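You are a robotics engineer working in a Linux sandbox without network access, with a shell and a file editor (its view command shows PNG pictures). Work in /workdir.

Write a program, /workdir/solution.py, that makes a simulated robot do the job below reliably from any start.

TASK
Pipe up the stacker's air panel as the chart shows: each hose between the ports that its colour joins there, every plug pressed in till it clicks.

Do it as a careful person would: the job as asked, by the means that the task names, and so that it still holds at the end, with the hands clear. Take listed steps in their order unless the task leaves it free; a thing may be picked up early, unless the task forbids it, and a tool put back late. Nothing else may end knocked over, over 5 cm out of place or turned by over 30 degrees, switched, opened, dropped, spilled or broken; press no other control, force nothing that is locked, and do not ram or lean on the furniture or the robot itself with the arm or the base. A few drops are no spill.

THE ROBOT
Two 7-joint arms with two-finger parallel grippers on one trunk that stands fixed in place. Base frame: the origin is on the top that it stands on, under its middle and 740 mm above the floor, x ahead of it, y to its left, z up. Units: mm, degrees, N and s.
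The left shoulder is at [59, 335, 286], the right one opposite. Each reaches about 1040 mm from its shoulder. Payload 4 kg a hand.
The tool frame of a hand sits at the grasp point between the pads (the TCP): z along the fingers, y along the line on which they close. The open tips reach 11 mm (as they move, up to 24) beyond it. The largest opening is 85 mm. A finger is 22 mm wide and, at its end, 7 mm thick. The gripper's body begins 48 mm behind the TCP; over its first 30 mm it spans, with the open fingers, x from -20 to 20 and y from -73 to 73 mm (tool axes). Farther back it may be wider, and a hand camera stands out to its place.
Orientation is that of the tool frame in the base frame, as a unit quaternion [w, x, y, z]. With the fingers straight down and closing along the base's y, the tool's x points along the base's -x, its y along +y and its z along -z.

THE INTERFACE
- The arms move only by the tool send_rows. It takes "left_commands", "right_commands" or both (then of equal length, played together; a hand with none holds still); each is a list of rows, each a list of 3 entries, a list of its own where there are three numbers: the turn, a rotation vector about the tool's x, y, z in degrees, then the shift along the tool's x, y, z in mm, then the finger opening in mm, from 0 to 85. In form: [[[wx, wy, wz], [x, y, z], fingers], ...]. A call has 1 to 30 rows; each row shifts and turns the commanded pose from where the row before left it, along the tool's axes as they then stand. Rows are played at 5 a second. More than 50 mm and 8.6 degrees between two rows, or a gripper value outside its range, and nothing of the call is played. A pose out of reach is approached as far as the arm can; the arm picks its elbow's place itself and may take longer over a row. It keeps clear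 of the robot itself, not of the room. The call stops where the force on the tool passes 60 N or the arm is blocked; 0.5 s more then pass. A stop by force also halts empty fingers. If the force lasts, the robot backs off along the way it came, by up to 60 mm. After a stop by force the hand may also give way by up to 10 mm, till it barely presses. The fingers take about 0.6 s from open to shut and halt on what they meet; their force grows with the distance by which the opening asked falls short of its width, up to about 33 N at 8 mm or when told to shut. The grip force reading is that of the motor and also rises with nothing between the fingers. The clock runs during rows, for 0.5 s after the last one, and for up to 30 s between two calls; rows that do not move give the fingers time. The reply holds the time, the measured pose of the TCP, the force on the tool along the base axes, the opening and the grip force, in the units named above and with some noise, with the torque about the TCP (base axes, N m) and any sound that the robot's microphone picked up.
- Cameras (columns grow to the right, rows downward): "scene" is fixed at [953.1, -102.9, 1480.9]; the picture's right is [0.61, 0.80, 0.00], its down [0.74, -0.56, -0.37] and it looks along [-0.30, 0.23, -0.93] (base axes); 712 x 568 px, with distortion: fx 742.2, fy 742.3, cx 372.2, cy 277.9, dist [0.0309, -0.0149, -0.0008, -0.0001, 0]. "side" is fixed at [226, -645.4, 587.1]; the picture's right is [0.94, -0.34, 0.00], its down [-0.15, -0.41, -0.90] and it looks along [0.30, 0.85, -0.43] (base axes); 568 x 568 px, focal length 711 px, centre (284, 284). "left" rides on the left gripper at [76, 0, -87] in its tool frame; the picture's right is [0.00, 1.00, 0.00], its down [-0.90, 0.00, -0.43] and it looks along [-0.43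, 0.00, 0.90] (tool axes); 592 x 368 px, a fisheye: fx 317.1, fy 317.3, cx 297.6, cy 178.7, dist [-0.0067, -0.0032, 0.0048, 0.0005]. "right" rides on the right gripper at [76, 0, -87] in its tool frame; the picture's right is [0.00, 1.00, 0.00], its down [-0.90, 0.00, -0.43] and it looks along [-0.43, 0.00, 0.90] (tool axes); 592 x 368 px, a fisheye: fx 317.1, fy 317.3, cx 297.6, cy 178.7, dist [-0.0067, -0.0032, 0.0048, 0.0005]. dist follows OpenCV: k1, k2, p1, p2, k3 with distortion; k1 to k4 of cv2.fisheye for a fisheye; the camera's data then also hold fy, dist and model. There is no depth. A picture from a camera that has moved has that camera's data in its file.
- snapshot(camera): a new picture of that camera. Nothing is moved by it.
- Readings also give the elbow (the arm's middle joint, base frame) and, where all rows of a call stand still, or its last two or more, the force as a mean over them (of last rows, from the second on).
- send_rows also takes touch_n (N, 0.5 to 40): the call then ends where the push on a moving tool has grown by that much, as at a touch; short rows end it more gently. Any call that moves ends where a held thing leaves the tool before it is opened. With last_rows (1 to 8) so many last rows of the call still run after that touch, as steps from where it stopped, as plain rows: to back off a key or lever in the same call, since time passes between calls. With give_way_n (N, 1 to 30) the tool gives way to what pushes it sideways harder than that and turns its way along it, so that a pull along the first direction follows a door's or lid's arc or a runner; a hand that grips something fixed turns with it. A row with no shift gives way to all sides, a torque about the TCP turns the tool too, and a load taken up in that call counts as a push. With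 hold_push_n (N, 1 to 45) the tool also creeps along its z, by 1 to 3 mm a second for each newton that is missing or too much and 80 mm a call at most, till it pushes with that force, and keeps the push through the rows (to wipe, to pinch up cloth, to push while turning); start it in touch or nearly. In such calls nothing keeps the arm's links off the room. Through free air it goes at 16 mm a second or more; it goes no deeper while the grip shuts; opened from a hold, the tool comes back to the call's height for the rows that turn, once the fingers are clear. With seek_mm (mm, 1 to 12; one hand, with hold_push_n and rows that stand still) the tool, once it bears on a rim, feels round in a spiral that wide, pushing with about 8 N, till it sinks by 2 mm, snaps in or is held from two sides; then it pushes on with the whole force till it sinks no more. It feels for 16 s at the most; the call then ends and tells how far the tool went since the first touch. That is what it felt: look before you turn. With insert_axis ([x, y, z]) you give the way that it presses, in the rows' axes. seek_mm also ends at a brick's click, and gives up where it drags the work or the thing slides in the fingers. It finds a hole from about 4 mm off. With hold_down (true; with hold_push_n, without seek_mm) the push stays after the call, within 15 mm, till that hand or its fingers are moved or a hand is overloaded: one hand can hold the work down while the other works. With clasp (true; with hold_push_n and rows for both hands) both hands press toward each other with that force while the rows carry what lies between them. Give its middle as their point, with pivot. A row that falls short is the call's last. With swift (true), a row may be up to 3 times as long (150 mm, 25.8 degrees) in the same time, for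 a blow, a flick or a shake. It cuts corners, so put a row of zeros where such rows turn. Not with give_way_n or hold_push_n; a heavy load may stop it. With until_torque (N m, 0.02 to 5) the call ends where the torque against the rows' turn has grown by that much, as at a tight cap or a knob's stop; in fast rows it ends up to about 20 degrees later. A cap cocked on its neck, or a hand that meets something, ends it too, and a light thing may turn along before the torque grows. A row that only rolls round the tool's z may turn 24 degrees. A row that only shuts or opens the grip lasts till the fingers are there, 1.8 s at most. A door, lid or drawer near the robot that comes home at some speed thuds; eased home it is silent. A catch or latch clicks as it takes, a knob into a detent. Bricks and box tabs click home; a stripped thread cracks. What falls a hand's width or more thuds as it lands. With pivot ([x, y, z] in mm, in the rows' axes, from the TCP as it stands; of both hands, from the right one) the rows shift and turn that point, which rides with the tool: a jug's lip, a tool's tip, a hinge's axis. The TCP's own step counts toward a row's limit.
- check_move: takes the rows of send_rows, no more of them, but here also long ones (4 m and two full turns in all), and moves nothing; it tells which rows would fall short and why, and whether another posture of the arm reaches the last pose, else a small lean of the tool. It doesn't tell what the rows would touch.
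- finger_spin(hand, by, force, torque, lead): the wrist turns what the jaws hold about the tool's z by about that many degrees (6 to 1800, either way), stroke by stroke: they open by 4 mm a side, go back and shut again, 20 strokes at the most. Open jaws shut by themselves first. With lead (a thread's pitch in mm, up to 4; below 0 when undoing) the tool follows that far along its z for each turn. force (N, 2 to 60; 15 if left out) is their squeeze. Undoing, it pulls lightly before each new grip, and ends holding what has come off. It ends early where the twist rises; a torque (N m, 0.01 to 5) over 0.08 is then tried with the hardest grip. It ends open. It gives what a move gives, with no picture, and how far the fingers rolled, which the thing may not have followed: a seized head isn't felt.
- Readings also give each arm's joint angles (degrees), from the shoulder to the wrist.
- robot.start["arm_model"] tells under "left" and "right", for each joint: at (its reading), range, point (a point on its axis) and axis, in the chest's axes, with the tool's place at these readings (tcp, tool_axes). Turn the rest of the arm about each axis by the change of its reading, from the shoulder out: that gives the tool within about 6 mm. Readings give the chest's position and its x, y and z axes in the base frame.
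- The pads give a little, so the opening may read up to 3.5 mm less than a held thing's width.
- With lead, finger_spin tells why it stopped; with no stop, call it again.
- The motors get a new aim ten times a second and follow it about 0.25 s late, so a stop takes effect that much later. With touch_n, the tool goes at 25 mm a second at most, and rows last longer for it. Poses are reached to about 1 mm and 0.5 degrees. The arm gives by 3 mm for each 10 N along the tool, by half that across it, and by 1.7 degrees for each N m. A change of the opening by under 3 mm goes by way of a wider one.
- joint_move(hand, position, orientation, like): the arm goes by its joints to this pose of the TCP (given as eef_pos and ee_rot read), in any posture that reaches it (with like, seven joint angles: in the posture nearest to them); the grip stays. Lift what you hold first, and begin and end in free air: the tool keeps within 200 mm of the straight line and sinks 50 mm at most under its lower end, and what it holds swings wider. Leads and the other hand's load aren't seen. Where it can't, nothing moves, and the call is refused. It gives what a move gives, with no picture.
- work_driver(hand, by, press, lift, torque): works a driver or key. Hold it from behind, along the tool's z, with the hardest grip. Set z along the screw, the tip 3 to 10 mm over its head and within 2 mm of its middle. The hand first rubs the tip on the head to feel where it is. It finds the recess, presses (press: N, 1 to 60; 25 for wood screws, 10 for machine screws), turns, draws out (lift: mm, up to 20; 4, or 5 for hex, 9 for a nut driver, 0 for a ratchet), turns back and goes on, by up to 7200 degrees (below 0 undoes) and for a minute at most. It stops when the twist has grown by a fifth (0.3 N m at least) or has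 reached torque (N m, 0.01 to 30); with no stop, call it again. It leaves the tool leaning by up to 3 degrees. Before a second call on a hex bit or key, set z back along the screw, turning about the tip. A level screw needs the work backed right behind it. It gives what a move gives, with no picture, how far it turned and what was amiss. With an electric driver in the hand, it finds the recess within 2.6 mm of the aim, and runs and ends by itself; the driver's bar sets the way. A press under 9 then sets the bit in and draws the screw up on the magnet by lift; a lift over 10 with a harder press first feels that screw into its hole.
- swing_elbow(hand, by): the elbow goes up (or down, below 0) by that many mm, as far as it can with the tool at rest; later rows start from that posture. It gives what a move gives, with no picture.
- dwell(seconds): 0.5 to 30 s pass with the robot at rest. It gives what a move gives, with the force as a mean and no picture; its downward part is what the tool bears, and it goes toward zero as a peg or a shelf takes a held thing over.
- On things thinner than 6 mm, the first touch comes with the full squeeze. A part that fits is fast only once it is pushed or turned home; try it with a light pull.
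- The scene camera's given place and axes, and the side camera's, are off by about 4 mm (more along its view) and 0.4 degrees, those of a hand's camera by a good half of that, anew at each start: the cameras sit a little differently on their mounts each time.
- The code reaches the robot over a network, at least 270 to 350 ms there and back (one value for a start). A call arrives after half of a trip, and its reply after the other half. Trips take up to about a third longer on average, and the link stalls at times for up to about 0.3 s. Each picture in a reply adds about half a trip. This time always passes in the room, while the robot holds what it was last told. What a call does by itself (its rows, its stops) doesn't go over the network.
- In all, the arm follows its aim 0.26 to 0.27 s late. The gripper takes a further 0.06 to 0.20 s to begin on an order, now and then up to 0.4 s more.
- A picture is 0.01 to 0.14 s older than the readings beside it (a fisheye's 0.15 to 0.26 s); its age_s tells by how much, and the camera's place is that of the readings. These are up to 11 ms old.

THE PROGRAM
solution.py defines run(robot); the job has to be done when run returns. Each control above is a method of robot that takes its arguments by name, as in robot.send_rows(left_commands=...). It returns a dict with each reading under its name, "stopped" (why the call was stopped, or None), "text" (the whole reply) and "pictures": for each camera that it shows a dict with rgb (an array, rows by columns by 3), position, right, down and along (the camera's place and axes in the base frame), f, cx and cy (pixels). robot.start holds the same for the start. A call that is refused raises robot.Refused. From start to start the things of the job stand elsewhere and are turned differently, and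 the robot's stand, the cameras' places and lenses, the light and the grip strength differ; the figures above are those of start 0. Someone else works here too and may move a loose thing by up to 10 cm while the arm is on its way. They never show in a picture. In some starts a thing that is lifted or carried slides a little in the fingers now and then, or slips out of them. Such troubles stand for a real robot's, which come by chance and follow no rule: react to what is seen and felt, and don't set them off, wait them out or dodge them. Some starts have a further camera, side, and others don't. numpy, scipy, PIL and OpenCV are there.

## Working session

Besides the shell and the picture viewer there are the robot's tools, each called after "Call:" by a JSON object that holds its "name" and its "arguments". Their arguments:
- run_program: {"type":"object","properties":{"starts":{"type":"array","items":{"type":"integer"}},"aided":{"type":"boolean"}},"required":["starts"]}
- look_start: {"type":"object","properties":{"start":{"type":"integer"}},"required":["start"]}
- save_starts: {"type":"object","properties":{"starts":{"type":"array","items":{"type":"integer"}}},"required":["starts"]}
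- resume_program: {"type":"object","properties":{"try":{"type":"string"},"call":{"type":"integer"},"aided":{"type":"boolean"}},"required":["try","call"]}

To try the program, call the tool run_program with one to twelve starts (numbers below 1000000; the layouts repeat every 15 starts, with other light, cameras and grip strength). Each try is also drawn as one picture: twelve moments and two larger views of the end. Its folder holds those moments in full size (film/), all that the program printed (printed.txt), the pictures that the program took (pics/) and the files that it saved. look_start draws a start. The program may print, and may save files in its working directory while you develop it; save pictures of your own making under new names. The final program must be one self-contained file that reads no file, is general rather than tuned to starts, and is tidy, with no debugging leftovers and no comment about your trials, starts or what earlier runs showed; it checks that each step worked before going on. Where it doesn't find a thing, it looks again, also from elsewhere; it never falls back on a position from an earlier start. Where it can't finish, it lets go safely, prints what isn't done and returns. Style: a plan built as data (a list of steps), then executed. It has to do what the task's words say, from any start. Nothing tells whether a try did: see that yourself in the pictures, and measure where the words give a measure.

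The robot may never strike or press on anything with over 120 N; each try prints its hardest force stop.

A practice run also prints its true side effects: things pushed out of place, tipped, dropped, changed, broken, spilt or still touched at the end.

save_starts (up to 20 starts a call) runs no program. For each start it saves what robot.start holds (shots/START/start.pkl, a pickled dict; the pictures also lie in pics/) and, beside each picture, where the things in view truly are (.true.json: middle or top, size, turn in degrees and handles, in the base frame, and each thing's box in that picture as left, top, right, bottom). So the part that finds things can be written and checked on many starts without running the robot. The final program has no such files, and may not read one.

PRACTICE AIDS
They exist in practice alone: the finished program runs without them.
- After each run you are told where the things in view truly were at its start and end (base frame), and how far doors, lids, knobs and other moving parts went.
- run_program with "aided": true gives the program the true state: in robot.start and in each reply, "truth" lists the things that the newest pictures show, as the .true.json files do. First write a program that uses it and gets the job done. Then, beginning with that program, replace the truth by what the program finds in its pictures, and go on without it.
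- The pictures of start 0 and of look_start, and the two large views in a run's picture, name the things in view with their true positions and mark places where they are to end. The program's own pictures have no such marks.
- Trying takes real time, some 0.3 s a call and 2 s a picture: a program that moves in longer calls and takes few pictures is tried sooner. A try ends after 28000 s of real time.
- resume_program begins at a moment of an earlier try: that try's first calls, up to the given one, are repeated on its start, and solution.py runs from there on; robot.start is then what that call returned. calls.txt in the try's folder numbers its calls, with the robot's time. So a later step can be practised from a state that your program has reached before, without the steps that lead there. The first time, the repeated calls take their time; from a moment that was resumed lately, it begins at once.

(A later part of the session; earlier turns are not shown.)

```bash
cd /workdir/dev; sed -n 251,328p src/70_plan.py; cat src/75_watch.py
```

```text
    def pick_costs(self, hose):
        """The cost of picking a loose hose up, by (bend, hand, tilt), with the plug and roll."""
        costs = np.full((2, len(HANDS), len(TILTS)), BLOCKED)
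        choices = np.empty(costs.shape, object)
        for plug in hose.plugs:
            holds = self.holds(plug, hose, [self.room.cloud(hose.colour)]).sum(0) + 20 * ramp(plug.match, 0.65, 0.4)
            for hand, tilt in np.ndindex(holds.shape[:2]):
                roll = ROLLS[holds[hand, tilt].argmin()]
                side = hose.side(plug)
                if holds[hand, tilt].min() < costs[side, hand, tilt]:
                    costs[side, hand, tilt], choices[side, hand, tilt] = holds[hand, tilt].min(), (plug, roll)
        return costs, choices

    def order(self):
        """The order in which the hoses are least in each other's way, as pairs of a colour and the plugs then seated.

        Of two hoses that cross, one may wait with its first plug seated till the other is in.
        """
        hoses = self.room.hoses
        self.pilot.take_stock()
        arches = {colour: self.arch(colour) for colour in hoses}
        crossing = [(a, b) for a, b in itertools.permutations(hoses, 2) if arches[a].hurdle(*map(self.room.port, hoses[b].ports))]
        things, tables, picks = {}, {}, {}
        for colour, hose in hoses.items():
            things[colour] = {other: arches[other] for other in hoses if other != colour} | {
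                port: self.half_arch(a, port) for a, b in crossing if b == colour for port in hoses[a].ports}
            tables[colour] = self.tables(hose, things[colour].values())
            picks[colour] = np.minimum(self.pick_costs(hose)[0], STAGING_COST + BLOCKED * (TILTS > TILTS[PICK_TILTS - 1]))

        def costs(colour, present, coming=()):
            prospects = self.prospects(tables[colour], *([int(name in names) for name in things[colour]] for names in (present, coming)))
            return dict(zip(prospects, (self.seating_costs(prospects) + picks[colour][..., None]).min((1, 2, 3, 4))))

        @functools.cache
        def rest(done):
            turns = [(min(costs(colour, done).values()), [(colour, 2)], {}) for colour in hoses if colour not in done]
            turns += [(cost + min(costs(b, done | {port}).values()) + PAUSE_COST, [(a, 1), (b, 2), (a, 2)], {a: (port, b)})
                      for a, b in crossing if not done & {a, b} for port, cost in costs(a, done, [b]).items()]
            plans = [(cost + after[0], steps + after[1], pauses | after[2]) for cost, steps, pauses in turns
                     for after in [rest(done | {colour for colour, _ in steps})]]
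            return min(plans, key=lambda plan: plan[0], default=(0, [], {}))

        _, steps, self.pauses = rest(frozenset())
        return steps

    def complete(self, option):
        """Adds to a handling the postures from which the arm can do all of it, and the least cost of these."""
        hand, pilot, arm = option.hand, self.pilot, self.rig.arms[option.hand]
        tool = option.start * option.grip
        q = arm.postures(Pose.joined([tool]))[1]
        if not len(q):
            option.cost = BLOCKED
            return option
        end, costs = pilot.trace(hand, q, [tool] + [pose * option.grip for pose in option.way])
        if option.prospects:
            over, over_costs, _ = self.over(hand, option.end * option.grip)
            costs += (np.abs(end[:, None] - over).max(-1) / 40 + over_costs).min(-1, initial=BLOCKED)
        else:
            leaving = self.ways_out(hand, end, option.way[-1] * option.grip, pilot.cloud)[1]
            costs += leaving.reshape(-1, len(q)).min(0) / 2
        stands, coming, tools = self.ways_out(hand, q, tool, self.room.cloud())
        option.stands = stands, np.resize(costs, len(coming)) + coming / 2 + BLOCKED * (coming >= BLOCKED), tools
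        option.cost += (option.stands[1] + 0.2 * pilot.travel_time(hand, option.stands[0])).min()
        return option

    def ways_out(self, hand, q, tool, cloud):
        """The postures out in the open to which these lead in a straight line, their costs and tool poses."""
        exits = list(self.pilot.exits(hand, tool, cloud))
        traced = [self.pilot.trace(hand, q, [tool, end]) for end, _ in exits]
        return (np.concatenate([ends for ends, _ in traced]),
                np.concatenate([strain + cost for (_, strain), (_, cost) in zip(traced, exits)]),
                Pose.joined([end for end, _ in exits for _ in q]))

    def over(self, hand, tool, lifts=(150, 220, 300)):
        """The postures from which the tool can come straight down to this pose, their costs and tool poses."""
        q = self.rig.arms[hand].postures(Pose.joined([tool]))[1]
        if not len(q):
# ---------------------------------------------------------------- looking about

class Scout:
    """Keeps the room up to date with the cameras, using one hand at a time."""

    def __init__(self, rig, room, pilot):
        self.rig, self.room, self.pilot = rig, room, pilot
        self.survey = Survey(room, rig.mounts)
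        self.hand, self.surveyed = "left", set()
        self.views = []          # the hands' latest pictures
        self.readings = None     # the robot's, at the newest of these
        self.scene_panel = None  # where the scene camera puts the panel

    def look(self):
        """What the hand's camera shows from where it is."""
        if self.readings is not self.rig.now or self.views[-1].mount is not self.rig.mounts[self.hand]:
            self.views, self.readings = self.views[-7:] + [self.rig.look(self.hand)], self.rig.now
        return self.views[-1]

    def look_at(self, target, *sides, **rate):
        self.pilot.aim(self.hand, target, *sides, **rate)
        return self.look()

    def look_anew(self, target, distances, elevations, old):
        """Looks at a place from close by, past whatever could hide it, and from another side than in these pictures."""
        sights = [view.pose.p - target for view in old if view.shows(target) and norm(view.pose.p - target) < 400]

        def rate(tools):
            eyes = tools.points([HAND_EYE])[:, 0] - target
            lines = target + unit(eyes)[:, None] * np.arange(24, 130, 12)[:, None]
            hidden = (12 * shortfall(self.room.bench_gap(lines - 10 * UP).min(-1).clip(0), 5)
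                      + 2 * self.room.cloud().cost(lines, 2, 8).clip(0, 4) + 12 * unit(eyes)[:, 2] * (min(elevations) < 45))
            return norm(eyes) / 30 + hidden + sum(25 * shortfall(angle_between(eyes, sight), 70) for sight in sights)

        return self.look_at(target, distances, elevations, rate=rate)

    def scene(self):
        """A picture of the scene camera, which is set right by where the panel has been found to be."""
        view = self.rig.look("scene")
        if self.scene_panel is not None:
            view.mount.correction = view.given.inverse() * self.room.panel * self.scene_panel.inverse() * view.given
        return view

    def use(self, hand):
        """Goes on with this hand, the other one out of its way."""
        if hand != self.hand:
            self.pilot.park(self.hand)
            self.hand = hand
        if hand not in self.surveyed:
            self.survey_ports()

    # ---- the panel and the chart

    def find_panel(self):
        """With the scene camera; failing that, also with the hands' cameras while the arms stand elsewhere."""
        room = self.room
        room.panel = self.scene_panel = find_panel(self.rig.look("scene"))
        for hand, aside in itertools.product(HANDS, (0, -220, 220)):
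            if room.panel is None:
                self.pilot.stand_at(hand, self.rig.home[hand].shifted(np.array([[0, aside, 200], [-80, aside, 150]])))
                self.scene_panel = find_panel(self.rig.look("scene"))
                room.panel = self.scene_panel or find_panel(self.rig.look(hand))
        if room.panel is None:
            raise Setback("the panel isn't in view")
        room.claim(room.panel.points([(x, y, 0) for x in PANEL_BLOCKS[0, :2] for y in PANEL_BLOCKS[0, 2:4]]))
        self.hand = min(HANDS, key=lambda hand: norm(self.rig.arms[hand].shoulder - room.panel.p))
        self.pilot.park(other_hand(self.hand))

    @staticmethod
    def unlike(views):
        """A cost for tool poses that are turned like those of these pictures."""
        return lambda tools: sum(8 * shortfall(norm(turn_of(view.tool.R.T @ tools.R)), 130) for view in views)

    def read_chart(self):
        """Finds the chart and learns from it which ports each colour joins."""
        room, colours = self.room, {}
        for attempt in range(6):
            target = room.panel.points([0, 350, 130]) if room.chart is None else room.chart.points([0, 70, 125])
            front = bearing(-room.panel.R[:, 1]) + np.array([-30, 0, 30])
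            view = self.look_at(target, [360 + 25 * attempt], [45, 55], front, rate=self.unlike(self.views))
            chart = find_chart(view, norm(view.pose.p - target))
            if chart is not None:
                room.chart = chart
                colours.update(read_chart(view, chart))
            for colour, hose in room.hoses.items():
                hose.ports = [port for port in colours if colours[port] == colour]
            if all(len(hose.ports) == 2 for hose in room.hoses.values()):
                room.claim(room.chart.points([[-CHART_HALF_WIDTH, 0, 0], [CHART_HALF_WIDTH, 0, 0]]))
                return
        raise Setback("the chart can't be read")

    def survey_ports(self):
        """Looks at the ports from several sides, to learn the panel's pose and how the hand's camera sits."""
        taken, count = [], 0
        for attempt in range(7):
            shift, distance = [(0, 270), (-70, 210), (70, 210)][attempt % 3]
            view = self.look_at(self.room.panel.points(PANEL_MIDDLE + [shift, 0, 0]), [distance, distance + 60, distance + 120],
                                [55, 70, 85], range(0, 360, 45), rate=self.unlike(taken))
            taken.append(view)
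            count += self.survey.add(view, 7 if count else 14) >= 2
            if count >= 3:
                break
        if not count:
            raise Setback("the ports can't be made out")
        self.surveyed.add(self.hand)

    def gaping(self, view, plug):
        """Whether a picture shows the open mouth of the port in which this plug should sit."""
        mouth = self.room.port(plug.port)
        sight = view.pose.p - mouth
        return (view.shows(mouth + 9 * heading(np.arange(0, 360, 60))).all() and norm(sight) < 400
                and 0.3 < unit(sight)[2] < 0.87 and find_mouth(view, mouth, 2.0) is not None
                and view.sample(view.layer(plug.colour), plug.at(np.arange(-9, 4))).mean() < 0.4)

    def check_ports(self):
        """Looks till each seated plug has been seen in its port, and notes those that are out or may be unlatched."""
        doubted, gone, views = [plug for hose in self.room.hoses.values() for plug in hose.seated], [], []
        pops, self.rig.pops = self.rig.pops, 0
        for attempt in range(8):
            if not doubted:
                break
            near = [plug.middle for plug in doubted if norm(plug.middle - doubted[attempt % len(doubted)].middle) < 210]
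            with contextlib.suppress(Unreachable):
                views.append(view := self.look_anew(np.mean(near, 0), [270, 320, 370], [38, 50], views))
                gone += [plug for plug in doubted if self.gaping(view, plug)]
                doubted = [plug for plug in doubted if plug not in gone
                           and plug_match(view, plug.colour, plug.at(np.array([-1.0, 1.0])), np.array([-UP, -UP])).max() < 0.22]
        lost = gone + doubted
        for hose in self.room.hoses.values():
            for plug in hose.seated:
                plug.tugged |= pops > len(lost) or any(other in lost for other in hose.seated)
            hose.plugs = [plug for plug in hose.plugs if plug not in lost]

    # ---- the hoses

    def find_hoses(self):
        """Notes where the hoses lie, as far as the pictures show it."""
        room, scene = self.room, self.scene()
        for colour, hose in room.hoses.items():
            spotted = spot_lying(scene, colour, room.may_hold_plug, 4)
            for view in self.views:
                spotted += [settle([view], plug, room) for plug in spot_lying(view, colour, room.may_hold_plug) if plug.match > 0.35]
            support = {plug: plug.match + 0.5 * sum(other.match ** 2 for other in spotted if norm(other.middle - plug.middle) < 14)
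                       + 0.3 * bool(plug.views) for plug in spotted if plug.match > 0.42}
            hose.plugs = apart(sorted(support, key=support.get, reverse=True))[:2]
            if len(hose.plugs) == 2:
                fit_sway([scene], hose)
            room.claim(hose.beads()[:, :3])

    def refresh(self, hose, dismissed=()):
        """Brings a hose's loose plugs up to date with what the hand sees, and returns those that it sees."""
        view, room = self.look(), self.room
        if any(view in plug.views for plug in hose.loose):
            return [plug for plug in hose.loose if view in plug.views]

        def allowed(points):
            free = [norm(points - plug.middle) > 18 for plug in [*hose.seated, *dismissed]]
            near = [norm(points - plug.middle) < 0.8 * HOSE_LENGTH for plug in hose.seated]
            return np.all([room.may_hold_plug(points), points[..., 2] > -25, *free, *near], 0)

        fresh, known = spot(view, hose.colour, room, allowed), []
        for plug, anchor in itertools.product(fresh, hose.seated):
            plug.match *= 1 - 0.35 * ramp(norm(plug.middle - anchor.middle), 110, 200)
        for plug in hose.loose:
            if view.shows(plug.at(np.array([-10, 10]))).all() and norm(plug.middle - view.pose.p) < 420:
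                plug = follow_up(view, plug, fresh, room) or replace(plug, match=0.6 * plug.match)
            known.append(plug)
        seen = distinct([plug for plug in known + fresh if view in plug.views and plug.match > 0.36], view)
        plugs = sorted(seen + [plug for plug in known if view not in plug.views and plug.match > 0.3], key=lambda plug: -plug.match)
        if hose.seated and len(self.views) > 1 and not any(map(certain, plugs[:1])):
            sought = seek(self.views[-5:], hose.seated[0], allowed)
            if sought and (certain(sought) or sought.match > max([0.5] + [plug.match - 0.15 for plug in plugs])):
                plugs.insert(0, sought)
        hose.plugs = apart(hose.seated + plugs)[:2]
        return [plug for plug in hose.loose if view in plug.views]

    def leads(self, hose):
        """The places at which to seek a hose's loose plugs, the likeliest first."""
        room = self.room
        if hose.seated:
            anchor = hose.seated[0].middle
            for first in (0, 45):
                yield from [anchor] * 4 + list(anchor + 130 * heading(np.arange(first, 360, 90)) - 20 * UP)
            return
        for _ in range(2):
            plugs = apart(distinct(spot_lying(scene := self.scene(), hose.colour, room.may_hold_plug, 4), scene), 120)
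            yield from (plug.middle for plug in plugs[:2] if plug.match > 0.4)
            yield room.panel.points(PANEL_MIDDLE)
            self.pilot.park(self.hand)
        x, y = grid([-330, 270, -30, -520, 440], [-50, 170, 350])
        places = room.panel.points(np.stack([x, y, 0 * x + SLEEVE_RADIUS], -1))
        yield from places[room.may_hold_plug(places) & (room.outside(places) < 150)]

    def locate(self, hose):
        """Looks till one of a hose's loose plugs is known for certain, and the other one if it is near."""
        leads, dismissed, looked, close_looks, looked_round = self.leads(hose), [], [], 0, False
        for _ in range(24):
            sure = [plug for plug in self.refresh(hose, dismissed) if certain(plug)]
            if sure and (len(hose.seated + sure) == 2 or close_looks >= 2 or close_looks and all(p.flat for p in hose.loose)):
                if len(hose.plugs) == 1 and not looked_round:
                    looked_round = True
                    with contextlib.suppress(Unreachable):
                        self.look_anew(sure[0].at(-70), [370, 430], [60, 80], ())
                    continue
                if not hose.seated:
                    self.room.claim(hose.beads()[:, :3])
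                return
            if close_looks >= 4:
                dismissed, hose.plugs, close_looks = dismissed[-2:] + hose.loose, hose.seated, 0
            looked = looked[-3:] + [self.look()]
            if hose.loose:
                plug, close_looks = hose.loose[0], close_looks + 1
                target = np.mean([p.middle for p in hose.loose if norm(p.middle - plug.middle) < 130], 0)
                sides = [170, 220, 280], [55, 75] if plug.lying else [30, 42, 55]
            else:
                target, sides = next(leads, None), ([280, 340], [32, 44, 56] if hose.seated else [60, 80])
                if target is None:
                    break
            with contextlib.suppress(Unreachable):
                self.look_anew(target, *sides, looked)
        raise Stuck(f"no loose {hose.colour} plug can be made out")

    def partner(self, colour, held, low, high):
        """The other plug of a hose that is held here, if the hand sees it beside that between these heights; else None."""
        def allowed(points):
            return (np.abs(norm((points - held)[..., :2]) - 90) < 60) & (points[..., 2] > low) & (points[..., 2] < high)

        return next((plug for plug in spot(self.look(), colour, self.room, allowed) if plug.match > 0.45), None)

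    def hanging(self, colour, held):
        """That plug once it has stopped swinging in the air, or None."""
        plug = None
        for look, wait in enumerate((3, 1, 1, 2, 2)):
            self.rig.call("dwell", seconds=wait)
            before, plug = plug, self.partner(colour, held, held[2] - 200, held[2] - 60)
            if look and (plug is before or plug and before and abs(wrap(bearing(plug.middle - held) - bearing(before.middle - held))) < 12):
                break
        return plug
```

```bash
cd /workdir/dev; cat ops.py lg.py v1.py; python ops.py 015_start67
```

```text
import sys,re
for run in sys.argv[1:]:
    print('=====',run); n=0; out=[]
    for l in open(f'/workdir/runs/{run}/log.txt'):
        m=re.match(r'\s+#(\d+)',l)
        if m: n=int(m.group(1))
        l=l.strip()
        if l.startswith('survey'): print(re.sub(r'\s+',' ',l)[:50])
        if l.startswith('order'): print(l)
        m=re.match(r'(first_plug|second_plug|staging|shifting) (\w+) (\w+) cost ([\d.]+) tilt (-?\d+) plug \[(.*?)\] x-from (-?\d+) (.*)',l)
        if m:
            p=[round(float(x)) for x in m[6].split()]
            rest=re.sub(r' top \d+| bend 0.0|\.0','',m[8]) if m[1][1]!='t' and m[1]!='shifting' else ''
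            out.append(f"\n#{n} {m[1][:3]} {m[2]}{'R' if m[3]=='right' else ''} c{float(m[4]):.0f} t{m[5]} {p if m[1]!='first_plug' else ''} {'f'+m[7] if m[1]=='second_plug' else ''} {rest}")
        elif re.match(r'(first_plug|second_plug|staging|shifting) None',l): out.append(' '+l[:3]+'None')
        elif l.startswith('turn'):
            m=re.match(r'turn (\w+) (\w+) from (-?\d+) bend (-?\d+) finish ([\d.]+)',l); out.append(f" turn({m[2]} {m[3]},b{m[4]},fin{float(m[5]):.0f})")
        elif l.startswith('!!'): out.append(f' !!#{n} '+l.split(': ',1)[-1][:45])
        elif ' snap' in l: out.append(' S')
        elif ' pop' in l: out.append(f' POP#{n}')
    print(''.join(out))
import sys,re
run=sys.argv[1]; a,b=int(sys.argv[2]),int(sys.argv[3]); n=0; full=len(sys.argv)>4
for l in open(f'/workdir/runs/{run}/log.txt'):
    m=re.match(r'\s+#(\d+)',l)
    if m: n=int(m.group(1))
    if a<=n<=b:
        l=re.sub(r' t=\d+ cpu \d+ real \d+| cpu \d+|\.0\b','',l.strip())
        l=re.sub(r'the force on the tool changed by as much.*','TOUCH',l); l=re.sub(r'it sank and bears.*','SANK',l)
        l=re.sub(r'stopped.*: |; the commanded pose.*| \(the readings.*','',l); l=re.sub(r'\(look<|<fit|<execute','',l); l=re.sub(r'\s+',' ',l).replace('[ ','[').replace(' ]',']')
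        if not full:
            if l.startswith('route'): continue
            l=re.sub(r' q\[[^]]*\]','',l)
            if ' dq ' in l: l=re.sub(r' F\[[^]]*\]','',l)
        print(l[:230])
# v1.py run:n,n ... : crops round the true loose plugs (circled) of the current colour; add 'f' for full pictures
from t32 import *
ims=[]; full=sys.argv[1]=='f'
for run,ns in [a.split(':') for a in sys.argv[1+full:]]:
    ns=[int(x) for x in ns.split(',')]
    run=sorted(glob.glob(f'/workdir/runs/*_start{run}'))[-1].split('/')[-1]
    for v in load(run,lambda d:d['n'] in ns):
        im=v.raw.copy(); col=v.state['col']; room=room_of(v)
        T=[t for t in v.truth or [] if t['name']==f'{col} hose plug']
        for t in T: cv2.circle(im,tuple(int(x) for x in v.project(np.array(t['centre'],float))),26,(255,0,255),1)
        if v.cam=='scene': im=im[60:428,60:652].copy()
        ims.append(cv2.putText(im,f"{run[-2:]} {v.n} {v.cam}",(4,14),0,.5,(255,0,255),1))
save('m1',cv2.resize(mont(ims,3 if len(ims)<=9 else 4),None,fx=.85,fy=.85,interpolation=cv2.INTER_AREA))
===== 015_start67
survey [622.2 284.1 0. ] 44.932518024609216 [-0. 2
order [('black', 1), ('red', 2), ('black', 2), ('yellow', 2), ('green', 2), ('blue', 2)] {'black': ('D', 'red')}
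survey [621.9 284.3 0. ] 44.91275921996924 [ 1.7 1
 firNone
#13 sta black c10 t-15 [237, 136, 8]  
#27 fir black c11 t45   -> D from 120 bend -102 turn(D 125,b-111,fin5) turn(D 130,b-116,fin5) turn(D 135,b-120,fin5) turn(D 135,b-109,fin6) S firNone
#74 sta red c19 t-45 [250, -94, 8]   firNone
#89 sta red c10 t-15 [-160, -83, 9]  
#105 fir red c16 t55   -> DOWN from -120 bend -102 turn(DOWN 30,b-102,fin4) turn(DOWN 60,b-132,fin4) turn(DOWN 60,b-133,fin4) turn(DOWN 60,b-134,fin4) S
#144 sec red c4 t55 [121, 66, 35] f165 -> C from 150 !!#151 the fingers closed to 5 mm, not on the red pl secNone shiNone secNone !!#171 no red plug can be taken as it lies
#175 sec black c41 t55 [159, 47, 27] f-180 -> UP from -120 !!#182 the fingers met something on their way to the
#190 sec black c56 t45 [156, 42, 27] f60 -> UP from -165 S
#211 fir yellow c10 t55   -> IN from -150 bend 102 turn(IN -140,b94,fin1) turn(IN -130,b85,fin1) turn(IN -120,b75,fin1) turn(IN -145,b99,fin1) turn(IN -145,b96,fin2) S
#250 sec yellow c2 t55 [-106, 93, 34] f-150 -> B from -150 S
#268 fir greenR c22 t35   -> A from -120 bend -102 turn(A -130,b-95,fin5) turn(A -130,b-95,fin6) S
#316 sec greenR c52 t45 [-99, 36, 36] f-105 -> OUT from 135 S
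#340 fir blue c7 t55   -> AIR from -150 bend 102 turn(AIR -150,b94,fin1) turn(AIR -150,b95,fin1) S
#365 sec blue c5 t55 [-124, -67, 27] f-150 -> P from -105 S secNone
#423 shi red c421 t35 [36, 121, 20]   !!#423 no free way for the left arm secNone
#423 shi red c461 t15 [35, 120, 20]   !!#434 carrying the red plug failed: it fell short POP#439 secNone
#453 shi red c103 t35 [37, 117, 21]   !!#460 the fingers closed to 0 mm, not on the red pl !!#542 no loose red plug can be made out !!#583 no loose red plug can be made out !!#628 no loose black plug can be made out secNone shiNone secNone !!#632 no red plug can be taken as it lies !!#685 no loose black plug can be made out !!#691 fit the red hose; fit the black hose
```

```bash
cd /workdir/dev; export OMP_NUM_THREADS=1 OPENBLAS_NUM_THREADS=1; python lg.py 015_start67 128 200 | cut -c1-200; ls /workdir/runs/015_start67 | head -30
```

```text
#128 r rows 0 p[449.8 -511.5 399.4] F[0.1 -0.1 0.] w85.5
#129 look left partner<g) true [([584, 458, 288], 5, 1), ([664, 415, 134], -33, 10)]
in-hand err (n,y,a) [0.6 0.5 1.6] tilt believed 0 true 1
partner [668. 408.8 129.2] ax[-58 72 -37] m0.64 v1 az -30 true rel [80.3 -42.4 -157.2] az -28
#130 r rows 0 p[449.8 -511.5 399.4] F[0.1 0.1 0.1] w85.5
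#131 look left partner<g) true [([584, 458, 288], 5, 1), ([664, 416, 134], -33, 10)]
in-hand err (n,y,a) [0.6 0.5 1.6] tilt believed 0 true 1
partner [666.5 413.3 134.8] ax[-13 15 -98] m0.58 v1 az -28 true rel [80.3 -41.4 -157.2] az -27
turn False DOWN from 60 bend -133 finish 3.9
#132 l rows 17 p[579. 473.5 112.4] F[0.2 0.2 -0.1] w15.5
#133 look left partner<g) true [([583, 458, 93], 5, 1), ([662, 415, 32], -25, 9)]
in-hand err (n,y,a) [0.1 -0.2 1.1] tilt believed 0 true 1
partner [663.7 413.6 34.2] ax[-14 15 -98] m0.69 v1 az -29 true rel [78.8 -43. -63.6] az -29
turn False DOWN from 60 bend -134 finish 3.8
seat tool z [579.4 472.9 88.3]
#134 l rows 3 touch=8 p[580. 472.9 103.7] F[0.5 0.2 -0.2] w15.5
#135 l rows 7 touch=5 p[580. 472.9 100.6] F[-0.3 0.1 -0.7] w15.5 TOUCH
miss [0.6 -0. 9.3] 0.2deg
#136 l rows 4 hold_=16 seek_=5 p[578.8 473.4 88.2] F[-1.9 0.2 8.] w15.5 snap [[-0.9, 0.8, -11.9]] SANK
#137 l rows 4 hold_=2 p[578.8 473.4 88.2] F[-0.7 -1. 2.2] w15.5
#138 l rows 1 p[578.8 473.7 87.] F[-0.2 -0.7 0.9] w32
#139 l rows 7 touch=7 p[567.7 515.2 143.3] F[-0.7 -0.2 -0.9] w32
#140 look left press_in<seat_first) true [([583, 457, 69], 5, 2), ([661, 416, 32], -24, 5)]
refresh [662. 415.8 34.1] ax[3 -8 -100] m0.60 v1 err[1. -0.3 0.6] tilt 5/5
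#141 l rows 19 touch=7 p[554.7 561.7 325.3] F[0.1 -0.4 -0.8] w32
miss [-1.1 -0.7 -1.7] 0.0deg
#142 l dq 2 p[634.4 420.1 727.7] w31.6
#143 l dq 2 p[629. 280.7 148.9] w31.8
#144 look left look_at<look_anew) true [([583, 457, 69], 5, 2), ([661, 416, 32], -24, 5)]
refresh [661.8 416.3 34.6] ax[-7 7 -99] m0.87 v2 err[0.7 0.5 1.1] tilt 6/5
second_plug red left cost 3.9 tilt 55 plug [121.4 65.7 34.6] x-from 165 -> C from 150 bend 0 top 115
#145 l dq 0 p[604.8 346.3 334.7] w31.6
#146 l dq 1 p[605.8 372. 293.8] w32.3
#147 l rows 18 touch=8 p[637.6 396. 123.9] F[2.2 -1.3 0.8] w31.8
miss [-0.3 -1.6 -0.4] 0.2deg
#148 look left refresh<g) true [([582, 457, 69], 5, 2), ([613, 442, 19], 72, 72)]
refresh
#149 l rows 7 touch=12 p[647. 406.5 72.4] F[0.2 -0.3 -0.2] w32.1
miss [-0.5 1.6 -0.3] 0.4deg
#150 l rows 6 touch=6 p[652.2 408.6 51.6] F[0.1 -0.4 0.6] w31.5
#151 l rows 1 p[651.7 408.5 51.9] F[0.1 -0.4 -0.1] w4.7
!! fit the red hose: the fingers closed to 5 mm, not on the red plug
#152 l rows 1 p[651.7 408.5 51.8] F[0.1 0. 0.] w31.6
#153 l rows 9 touch=7 p[611.8 375.8 126.2] F[-0.5 0.2 -0.2] w31.6
== fit red 2
#154 look left refresh<g) true [([583, 457, 69], 5, 1), ([537, 370, 18], 65, 78)]
refresh
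#155 l rows 9 touch=7 p[543.4 332.8 163.7] F[0. 0.1 0.1] w31.6
#156 l dq 1 p[478.9 343.1 164.3] w31.6
#157 look left look_at<look_anew) true [([583, 457, 69], 5, 1), ([537, 370, 18], 65, 78)]
refresh
#158 l dq 1 p[467.1 237. 213.5] w31.6
#159 l dq 3 p[617.6 306.2 163.9] w31.6
#160 look left look_at<look_anew) true [([583, 457, 69], 5, 1), ([537, 370, 18], 65, 78)]
refresh
refresh
refresh
#161 l dq 0 p[667.4 258.2 175.8] w31.6
#162 look left look_at<look_anew) true [([583, 457, 69], 5, 1), ([537, 370, 18], 65, 78)]
refresh
#163 l dq 0 p[712. 452.9 543.1] w31.6
#164 l dq 3 p[583.5 646.1 222.] w31.6
#165 look left look_at<look_anew) true [([583, 457, 69], 5, 1), ([537, 370, 18], 65, 78)]
refresh
#166 l dq 2 p[608.4 584.2 379.1] w31.6
#167 l dq 5 p[448.3 424.1 390.2] w31.6
#168 l dq 3 p[391. 350.3 183.1] w31.6
#169 look left look_at<look_anew) true [([583, 457, 69], 5, 1), ([537, 370, 18], 65, 78)]
refresh [537.3 369.9 20.] ax[-87 -46 -18] m0.70 v2 err[-1. -0.8 1.8] tilt 80/78
#170 l dq 2 p[550.6 346.2 139.5] w31.6
#171 look left look_at<look_anew) true [([583, 457, 69], 5, 1), ([537, 370, 18], 65, 78)]
refresh [539.3 371.2 19.1] ax[-87 -46 -17] m0.92 v3 err[1. 0.6 0.8] tilt 80/78
second_plug None
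shifting None
second_plug None
!! fit the red hose: no red plug can be taken as it lies
== fit black 2
refresh
#172 l rows 17 touch=7 p[551.2 345.5 309.6] F[-0.8 -0.7 -0.1] w31.6
#173 l dq 4 p[656.9 461.4 412.9] w31.6
#174 l dq 0 p[682.5 517.7 166.4] w31.6
#175 look left look_at<look_anew) true [([685, 347, 59], 80, 0), ([701, 430, 24], 80, 1)]
refresh [701.6 430.2 26.6] ax[-2 2 -100] m0.82 v3 err[0.6 0.2 1.1] tilt 2/1
second_plug black left cost 41.2 tilt 55 plug [159.3 47.4 26.6] x-from -180 -> UP from -120 bend 0 top 115
#176 l dq 1 p[739.4 449.2 408.1] w31.6
#177 l dq 1 p[644.5 243.4 267.4] w31.6
#178 l dq 2 p[622.4 347.9 86.7] w31.6
#179 l rows 4 touch=8 p[644.7 371.2 73.9] F[-0.3 -0.5 0.2] w31.6
#180 look left refresh<g) true [([685, 347, 59], 80, 0), ([701, 430, 24], 80, 1)]
refresh
#181 l rows 7 touch=12 p[662.9 385.3 66.2] F[-4.7 -2.1 3.8] w31.6 TOUCH
miss [-15.8 -20.9 14.1] 1.8deg
#182 l rows 4 touch=12 p[667.4 383. 66.7] F[-4.7 -2.9 3.] w22.2 TOUCH
miss [-11.3 -23.2 14.6] 2.8deg
!! fit the black hose: the fingers met something on their way to the black plug
#183 l rows 1 p[664.6 382.9 67.1] F[-4.1 0. 0.9] w32
#184 l rows 9 touch=7 p[631.3 348.7 137.6] F[0. -0.6 1.] w32.3
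miss [6. 1.2 -2.3] 1.5deg
== fit black 2
#185 look left refresh<g) true [([686, 348, 60], 78, 3), ([702, 424, 24], 71, 7)]
refresh [704.3 426.2 25.2] ax[-11 0 -99] m0.60 v1 err[2.1 2.2 -0.3] tilt 6/7
#186 l rows 9 touch=7 p[571.8 292.1 174.5] F[0. 0.2 -0.8] w32.3
miss [0.2 0.7 1.5] 0.1deg
#187 l dq 5 p[296.9 79.6 339.6] w32.3
#188 l dq 1 p[891.3 373.7 361.3] w32.3
#189 l dq 3 p[671.4 509. 110.] w32.3
#190 look left look_at<look_anew) true [([686, 348, 60], 78, 3), ([702, 424, 24], 71, 7)]
refresh [702.6 424.3 26.8] ax[-12 -2 -99] m0.68 v2 err[0.5 0.3 1.3] tilt 7/7
second_plug black left cost 56.2 tilt 45 plug [155.9 42.5 26.8] x-from 60 -> UP from -165 bend 0 top 115
#191 l dq 6 p[685.3 504.7 60.] w32.3
#192 look left refresh<g) true [([686, 348, 60], 78, 3), ([702, 424, 24], 71, 7)]
refresh [702.6 424.2 25.5] ax[-14 0 -99] m0.96 v3 err[0.4 0.2 0.] tilt 8/7
#193 l rows 7 touch=12 p[696. 459.4 47.1] F[0.9 0. -0.6] w32.3
#194 l rows 6 touch=6 p[701. 438.4 42.3] F[-1.4 0.2 0.5] w32.3
#195 l rows 1 p[700.9 438.6 42.4] F[0. 0.1 -0.] w15.9
#196 l rows 2 p[701. 438.7 57.6] F[0.1 -0.1 -0.4] w15.9
#197 l rows 30 touch=9 p[533.1 451.7 131.4] F[-0.6 -0.5 -0.5] w15.9
#198 l rows 10 touch=9 p[513.6 379.5 111.2] F[-0.1 -0.1 -0.7] w15.9
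miss [1.3 -1.3 -0.8] 0.1deg
#199 look left <lambda><g) true [([686, 348, 60], 78, 1), ([521, 392, 93], -155, 2)]
in-hand err (n,y,a) [0.5 -0.1 0.2] tilt believed 0 true 2
seat tool z [512.3 380.8 88.]
#200 l rows 2 touch=8 p[512.1 380.5 104.6] F[0.7 -0.3 0.5] w15.9
calls.txt
end.pkl
film
film.png
log.pkl
log.txt
pics
printed.txt
solution.py
```

```bash
cd /workdir/dev; export OMP_NUM_THREADS=1 OPENBLAS_NUM_THREADS=1; python v1.py 67:140,144,148,154,157,165,169,171,175; cat src/65_route.py
```

```text
# ---------------------------------------------------------------- getting about

BLOCKED = 1000.0  # costs are in seconds' worth; this one means that it can't be done
CLEAR = 15.0  # the clearance from the hoses beyond which the hand may move without feeling its way
LEAST_SPARE = 14.0  # of an arm's reach
CLUTTER_HEIGHT = 80.0  # left free for whatever lies about outside the work area


class Pilot:
    """Moves one arm at a time through the room without hitting anything."""

    def __init__(self, rig, room):
        self.rig, self.room = rig, room

    def take_stock(self, hand=None, carried=None):
        """Makes obstacles of the robot, of the other arm if a hand is named, and of all hoses not carried."""
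        capsules = [(0 * UP, 900 * UP, 28), (np.array([-60.0, 0, 60]), 60 * UP, 70)]
        for arm in self.rig.arms.values():
            capsules += [(arm.shoulder * [1, 1, 0], arm.shoulder - 60 * UP, 48),
                         (arm.shoulder - 40 * UP, arm.shoulder, 72)]
        if hand is not None:
            places, _, tool = self.rig.arms[other_hand(hand)].chain(self.rig.joints(other_hand(hand)))
            capsules += [(places[1], places[3], 100), (places[3], places[5], 100), (places[5], tool.p, 130)]
        self.room.robot, self.cloud = capsules, self.room.cloud(carried)

    def link_gaps(self, hand, q):
        """How near the arm's links come to hard things, the links' centres and the tool's pose."""
        arm = self.rig.arms[hand]
        links, root, tool = arm.links(q)
        hard = (np.minimum(self.room.far_gap(links), links[..., 2] - 70) - arm.LINK_RADII).min(-1)
        own = np.min([norm(tool.backed(back).p[..., None, :] - links[..., :2, :]).min(-1) for back in (0, 100, 200)], 0)
        if self.room.chart is not None:
            hard = np.minimum(hard, 8 + 3 * (self.room.chart_gap(root).min(-1) - arm.ROOT_RADIUS))
        return np.minimum(hard, own - 150), links, tool

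    def posture_cost(self, hand, q, hoses=True):
        """The cost of working in these postures."""
        arm = self.rig.arms[hand]
        hard, links, _ = self.link_gaps(hand, q)
        margin = arm.margin(q)
        cost = 5 * shortfall(margin, 28) + 6 * shortfall(hard, 50) + BLOCKED * ((hard < 8) | (margin < 3))
        return cost + (2 * self.cloud.cost(links, arm.LINK_RADII, 25) if hoses else 0)

    def trace(self, hand, q, poses):
        """Follows the straight way through the poses from each posture: where it ends, and its worst cost."""
        way, cost = steps_through(poses, 35, 12), np.zeros(len(q))
        for goal in (way[i] for i in range(len(way.p))):
            q, reached = self.rig.arms[hand].follow(q, goal)
            cost = np.maximum(cost, self.posture_cost(hand, q) + BLOCKED * ~reached)
        return q, cost

    def _hazard(self, hand, q, load=None):
        """For postures on the way: the gap to hard things and a cost for coming near hoses."""
        hard, links, tool = self.link_gaps(hand, q)
        spheres = hand_spheres(max(self.rig.width(hand), 16))
        points = tool.points(spheres[:, :3])
        clutter = CLUTTER_HEIGHT * ramp(self.room.outside(tool.p), 20, 120)[..., None]
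        gaps = np.min([self.room.bench_gap(points), self.room.far_gap(points), points[..., 2] - clutter], 0) - spheres[:, 3]
        soft = np.maximum(self.cloud.cost(points, spheres[:, 3], 35), self.cloud.cost(links, Arm.LINK_RADII, 35))
        soft += snag_cost(self.cloud.clearance(tool) - CLEAR - 6)
        return np.minimum(hard, gaps.min(-1)), soft + (0 if load is None else load(tool))

    def _rate(self, hand, routes, load):
        """The cost of routes that go by the joints from posture to posture."""
        legs = np.diff(routes, axis=1)
        seconds = np.abs(legs).max(-1) / 19
        share = np.linspace(0, 1, int(np.clip(3 * seconds.max(), 8, 24)))[:, None]
        hard, soft = self._hazard(hand, routes[:, :-1, None] + share * legs[:, :, None], load)
        least = np.minimum(18, np.minimum(hard[:, 0, 0], hard[:, -1, -1]) - 3)
        cost = (1.3 + seconds * (1 + (8 * soft + 6 * shortfall(hard, 50)).mean(-1))).sum(-1) + 10 * soft.max((1, 2))
        return cost + BLOCKED * (hard.min((1, 2)) < least)

    def _detours(self, hand, start, end):
        """Sets of routes that go up and over, and then ever wider at random."""
        arm = self.rig.arms[hand]
        share, lift = grid([0, 0.25, 0.5, 0.75, 1], [50, 110, 180, 260])
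        via = start + share[:, None] * (end - start)
        tools = arm.chain(via)[2]
        inward = unit((arm.shoulder - tools.p) * [1, 1, 0]) * ramp(norm(tools.p - arm.shoulder), 600, 900)[:, None]
        for part in (0.35, 0.7, 1.0):
            via = arm.follow(via, tools.shifted(part * lift[:, None] * (UP + 0.6 * inward)))[0]
        yield via[:, None]
        first, second = grid(np.arange(8), np.arange(12, 20))
        yield np.stack([via[first], via[second]], 1)
        for stops, spread in ((1, 15), (2, 15), (2, 30), (3, 35)):
            shares = np.sort(RNG.beta(*[(2, 0.6, 0.8)[stops - 1]] * 2, (40, stops)), axis=1)[..., None]
            scatter = spread * RNG.standard_normal((40, stops, 7)) * [0.5, 0.3, 0.5, 0.6, 1, 1, 1]
            via = start + shares * (end - start) + scatter
            via[..., 1] -= np.sign(via[..., 1]) * RNG.uniform(5, 35, (40, 1))
            yield via

    def route(self, hand, start, end, load=None):
        """The cheapest way found between two postures: its cost and the postures to pass."""
        arm = self.rig.arms[hand]
        best = np.array([start, end])
        best_cost = self._rate(hand, best[None], load)[0]
        for effort, via in enumerate(self._detours(hand, start, end)):
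            if best_cost < np.abs(end - start).max() / 19 + 5 + 3 * effort:
                break
            via = np.clip(via, np.maximum(arm.low + 6, [-999, -999, -999, 22, -999, -999, -999]), arm.high - 6)
            via[..., 5] = np.copysign(np.maximum(np.abs(via[..., 5]), 12), via[..., 5])
            routes = np.concatenate([np.tile(start, (len(via), 1, 1)), via, np.tile(end, (len(via), 1, 1))], 1)
            costs = self._rate(hand, routes, load)
            if costs.min() < best_cost:
                best, best_cost = routes[costs.argmin()], costs.min()
        return best_cost, best

    def _legs(self, hand, start, end):
        """Splits a move by the joints into parts in which the tool strays little."""
        places = self.rig.arms[hand].chain(line(start, end, 15))[2].p
        strays = capsule_gap(places, places[0], places[-1] + 1e-3, 0).max()
        sinks = min(places[0, 2], places[-1, 2]) - places[:, 2].min()
        if strays < 150 and sinks < 35:
            return [end]
        middle = Arm.between(start, end)
        return self._legs(hand, start, middle) + self._legs(hand, middle, end)

    def travel_time(self, hand, q):
        return np.abs(q - self.rig.joints(hand)).max(-1) / 19

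    def _choose(self, hand, postures, costs, load):
        """The index of the posture for which its own cost and that of the way there are least, and that way."""
        start = self.rig.joints(hand)
        floor = costs + self.travel_time(hand, postures)
        index = np.argsort(floor)[:min(24, np.sum(costs < BLOCKED))]
        if not len(index):
            raise Unreachable(f"the {hand} arm can't get there")
        direct = self._rate(hand, np.stack([np.tile(start, (len(index), 1)), postures[index]], 1), load)
        best = (BLOCKED, None, None)
        for i in index[np.argsort(floor[index] + np.minimum(direct / 4, 12))][:5]:
            if best[0] > floor[i] + 8:
                cost, way = self.route(hand, start, postures[i], load)
                best = min(best, (cost + costs[i], i, way), key=lambda found: found[0])
        if best[0] >= BLOCKED:
            raise Unreachable(f"no free way for the {hand} arm")
        return best[1:]

    def travel(self, hand, postures, costs, goals=None, load=None):
        """Goes to the best of these postures, anew from where the arm is whenever it strays from the way."""
        if load is None and self.cloud.clearance(self.rig.pose(hand)) < 0:
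            self.back_off(hand)
        for _ in range(4):
            i, way = self._choose(hand, postures, costs, load)
            *stops, end = (q for a, b in itertools.pairwise(way) for q in self._legs(hand, a, b))
            if all(self._leg(hand, q) for q in stops) and self._leg(hand, end, goals and goals[i]):
                return
        raise Setback(f"the {hand} arm doesn't keep to its way")

    def _leg(self, hand, q, goal=None):
        """One move by the joints; if something stops it, the arm goes back rather than pull at it."""
        start = self.rig.joints(hand)
        try:
            return self.rig.swing(hand, q, goal)
        except Setback:
            with contextlib.suppress(Setback):
                self.rig.swing(hand, start)
            if self.rig.opening[hand] > 0:
                self.back_off(hand)
            raise

    def exits(self, hand, tool, cloud):
        """Straight ways from between the hoses out into the open: where each ends, and its cost."""
        back, ahead = -tool.R[:, 2], tool.R[:, 0]
        for cost, way in ((0, back), (0.7, back + 0.6 * ahead), (1.5, back + 1.5 * UP), (3, UP), (5, UP - 0.3 * back)):
            poses = tool.shifted(np.arange(10, 251, 20)[:, None] * unit(way))
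            clearance = cloud.clearance(poses)
            in_reach = self.rig.arms[hand].spare(poses) > LEAST_SPARE + 3
            last = 3 + np.where(in_reach, np.minimum(clearance, CLEAR), -np.inf)[3:].argmax()
            cost += snag_cost(clearance[1:last + 1].min()) + 4 * shortfall(clearance[last], CLEAR) + last / 6
            yield poses[last], cost + BLOCKED * (unit(way)[2] < 0.2)

    def back_off(self, hand):
        """Feels the open hand's way out into the open, trying another way where it meets something."""
        tool, q = self.rig.pose(hand), self.rig.joints(hand)
        self.take_stock(hand)
        rated = []
        for goal, cost in self.exits(hand, tool, self.cloud):
            end, strain = self.trace(hand, q[None], [tool, goal])
            rated.append((cost + strain[0] + 20 * shortfall(self._hazard(hand, end)[0][0], 20), goal))
        for _, goal in sorted(rated, key=lambda found: found[0])[:4]:
            self.rig.move(hand, goal, mm=10, touch_n=7)
            if norm(self.rig.pose(hand).p - goal.p) < 15:
                return
            self.rig.move(hand, tool.toward(self.rig.pose(hand), 0.25), mm=10, touch_n=10)

    def stand_at(self, hand, tools, costs=0.0):
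        """Takes the empty hand to the handiest of these poses that is well clear of everything."""
        self.take_stock(hand)
        costs = costs + BLOCKED * (self.cloud.clearance(tools) < CLEAR)
        index, q = self.rig.arms[hand].postures(tools, 10)
        if not len(q):
            raise Unreachable(f"the {hand} arm can't get there")
        costs = costs[index] + 3 * shortfall(self.rig.arms[hand].margin(q), 30)
        keep = np.argsort(costs + self.travel_time(hand, q))[:400]
        hard, soft = self._hazard(hand, q[keep])
        self.travel(hand, q[keep], costs[keep] + 40 * soft + 6 * shortfall(hard, 60) + BLOCKED * (hard < 22))

    def aim(self, hand, target, distances, elevations, azimuths=range(0, 360, 30), rate=None):
        """Points the hand's camera at the target, from the handiest of these sides."""
        distance, elevation, azimuth, roll = grid(distances, elevations, azimuths, np.arange(0, 360, 45))
        out = heading(azimuth) * np.cos(np.radians(elevation))[:, None] + UP * np.sin(np.radians(elevation))[:, None]
        eyes = Pose(target + distance[:, None] * out, frame(-out, heading(azimuth + 90)) @ spin(UP, roll))
        tools = eyes * Pose(HAND_EYE, frame(HAND_GAZE, [0, 1, 0])).inverse()
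        tools = tools[(tools.R[:, 2, 2] < -0.25) & (tools.p[:, 2] > 60)]
        self.stand_at(hand, tools, 0.0 if rate is None else rate(tools))

    def park(self, hand):
        """Takes the hand up and out on its own side, away from the panel and the other arm."""
        shoulder = self.rig.arms[hand].shoulder
        outward, height, twist = grid(np.arange(10, 71, 15), [400, 480, 560], np.arange(0, 360, 60))
        tools = Pose(shoulder * [1, 1, 0] + 430 * heading(np.sign(shoulder[1]) * outward) + height[:, None] * UP,
                     frame(-UP, heading(twist)))
        beside_panel = shoulder[1] * self.room.panel.p[1] > 0
        self.stand_at(hand, tools, np.abs(outward - (55 if beside_panel else 25)) / 6 + np.abs(height - 480) / 100)
```

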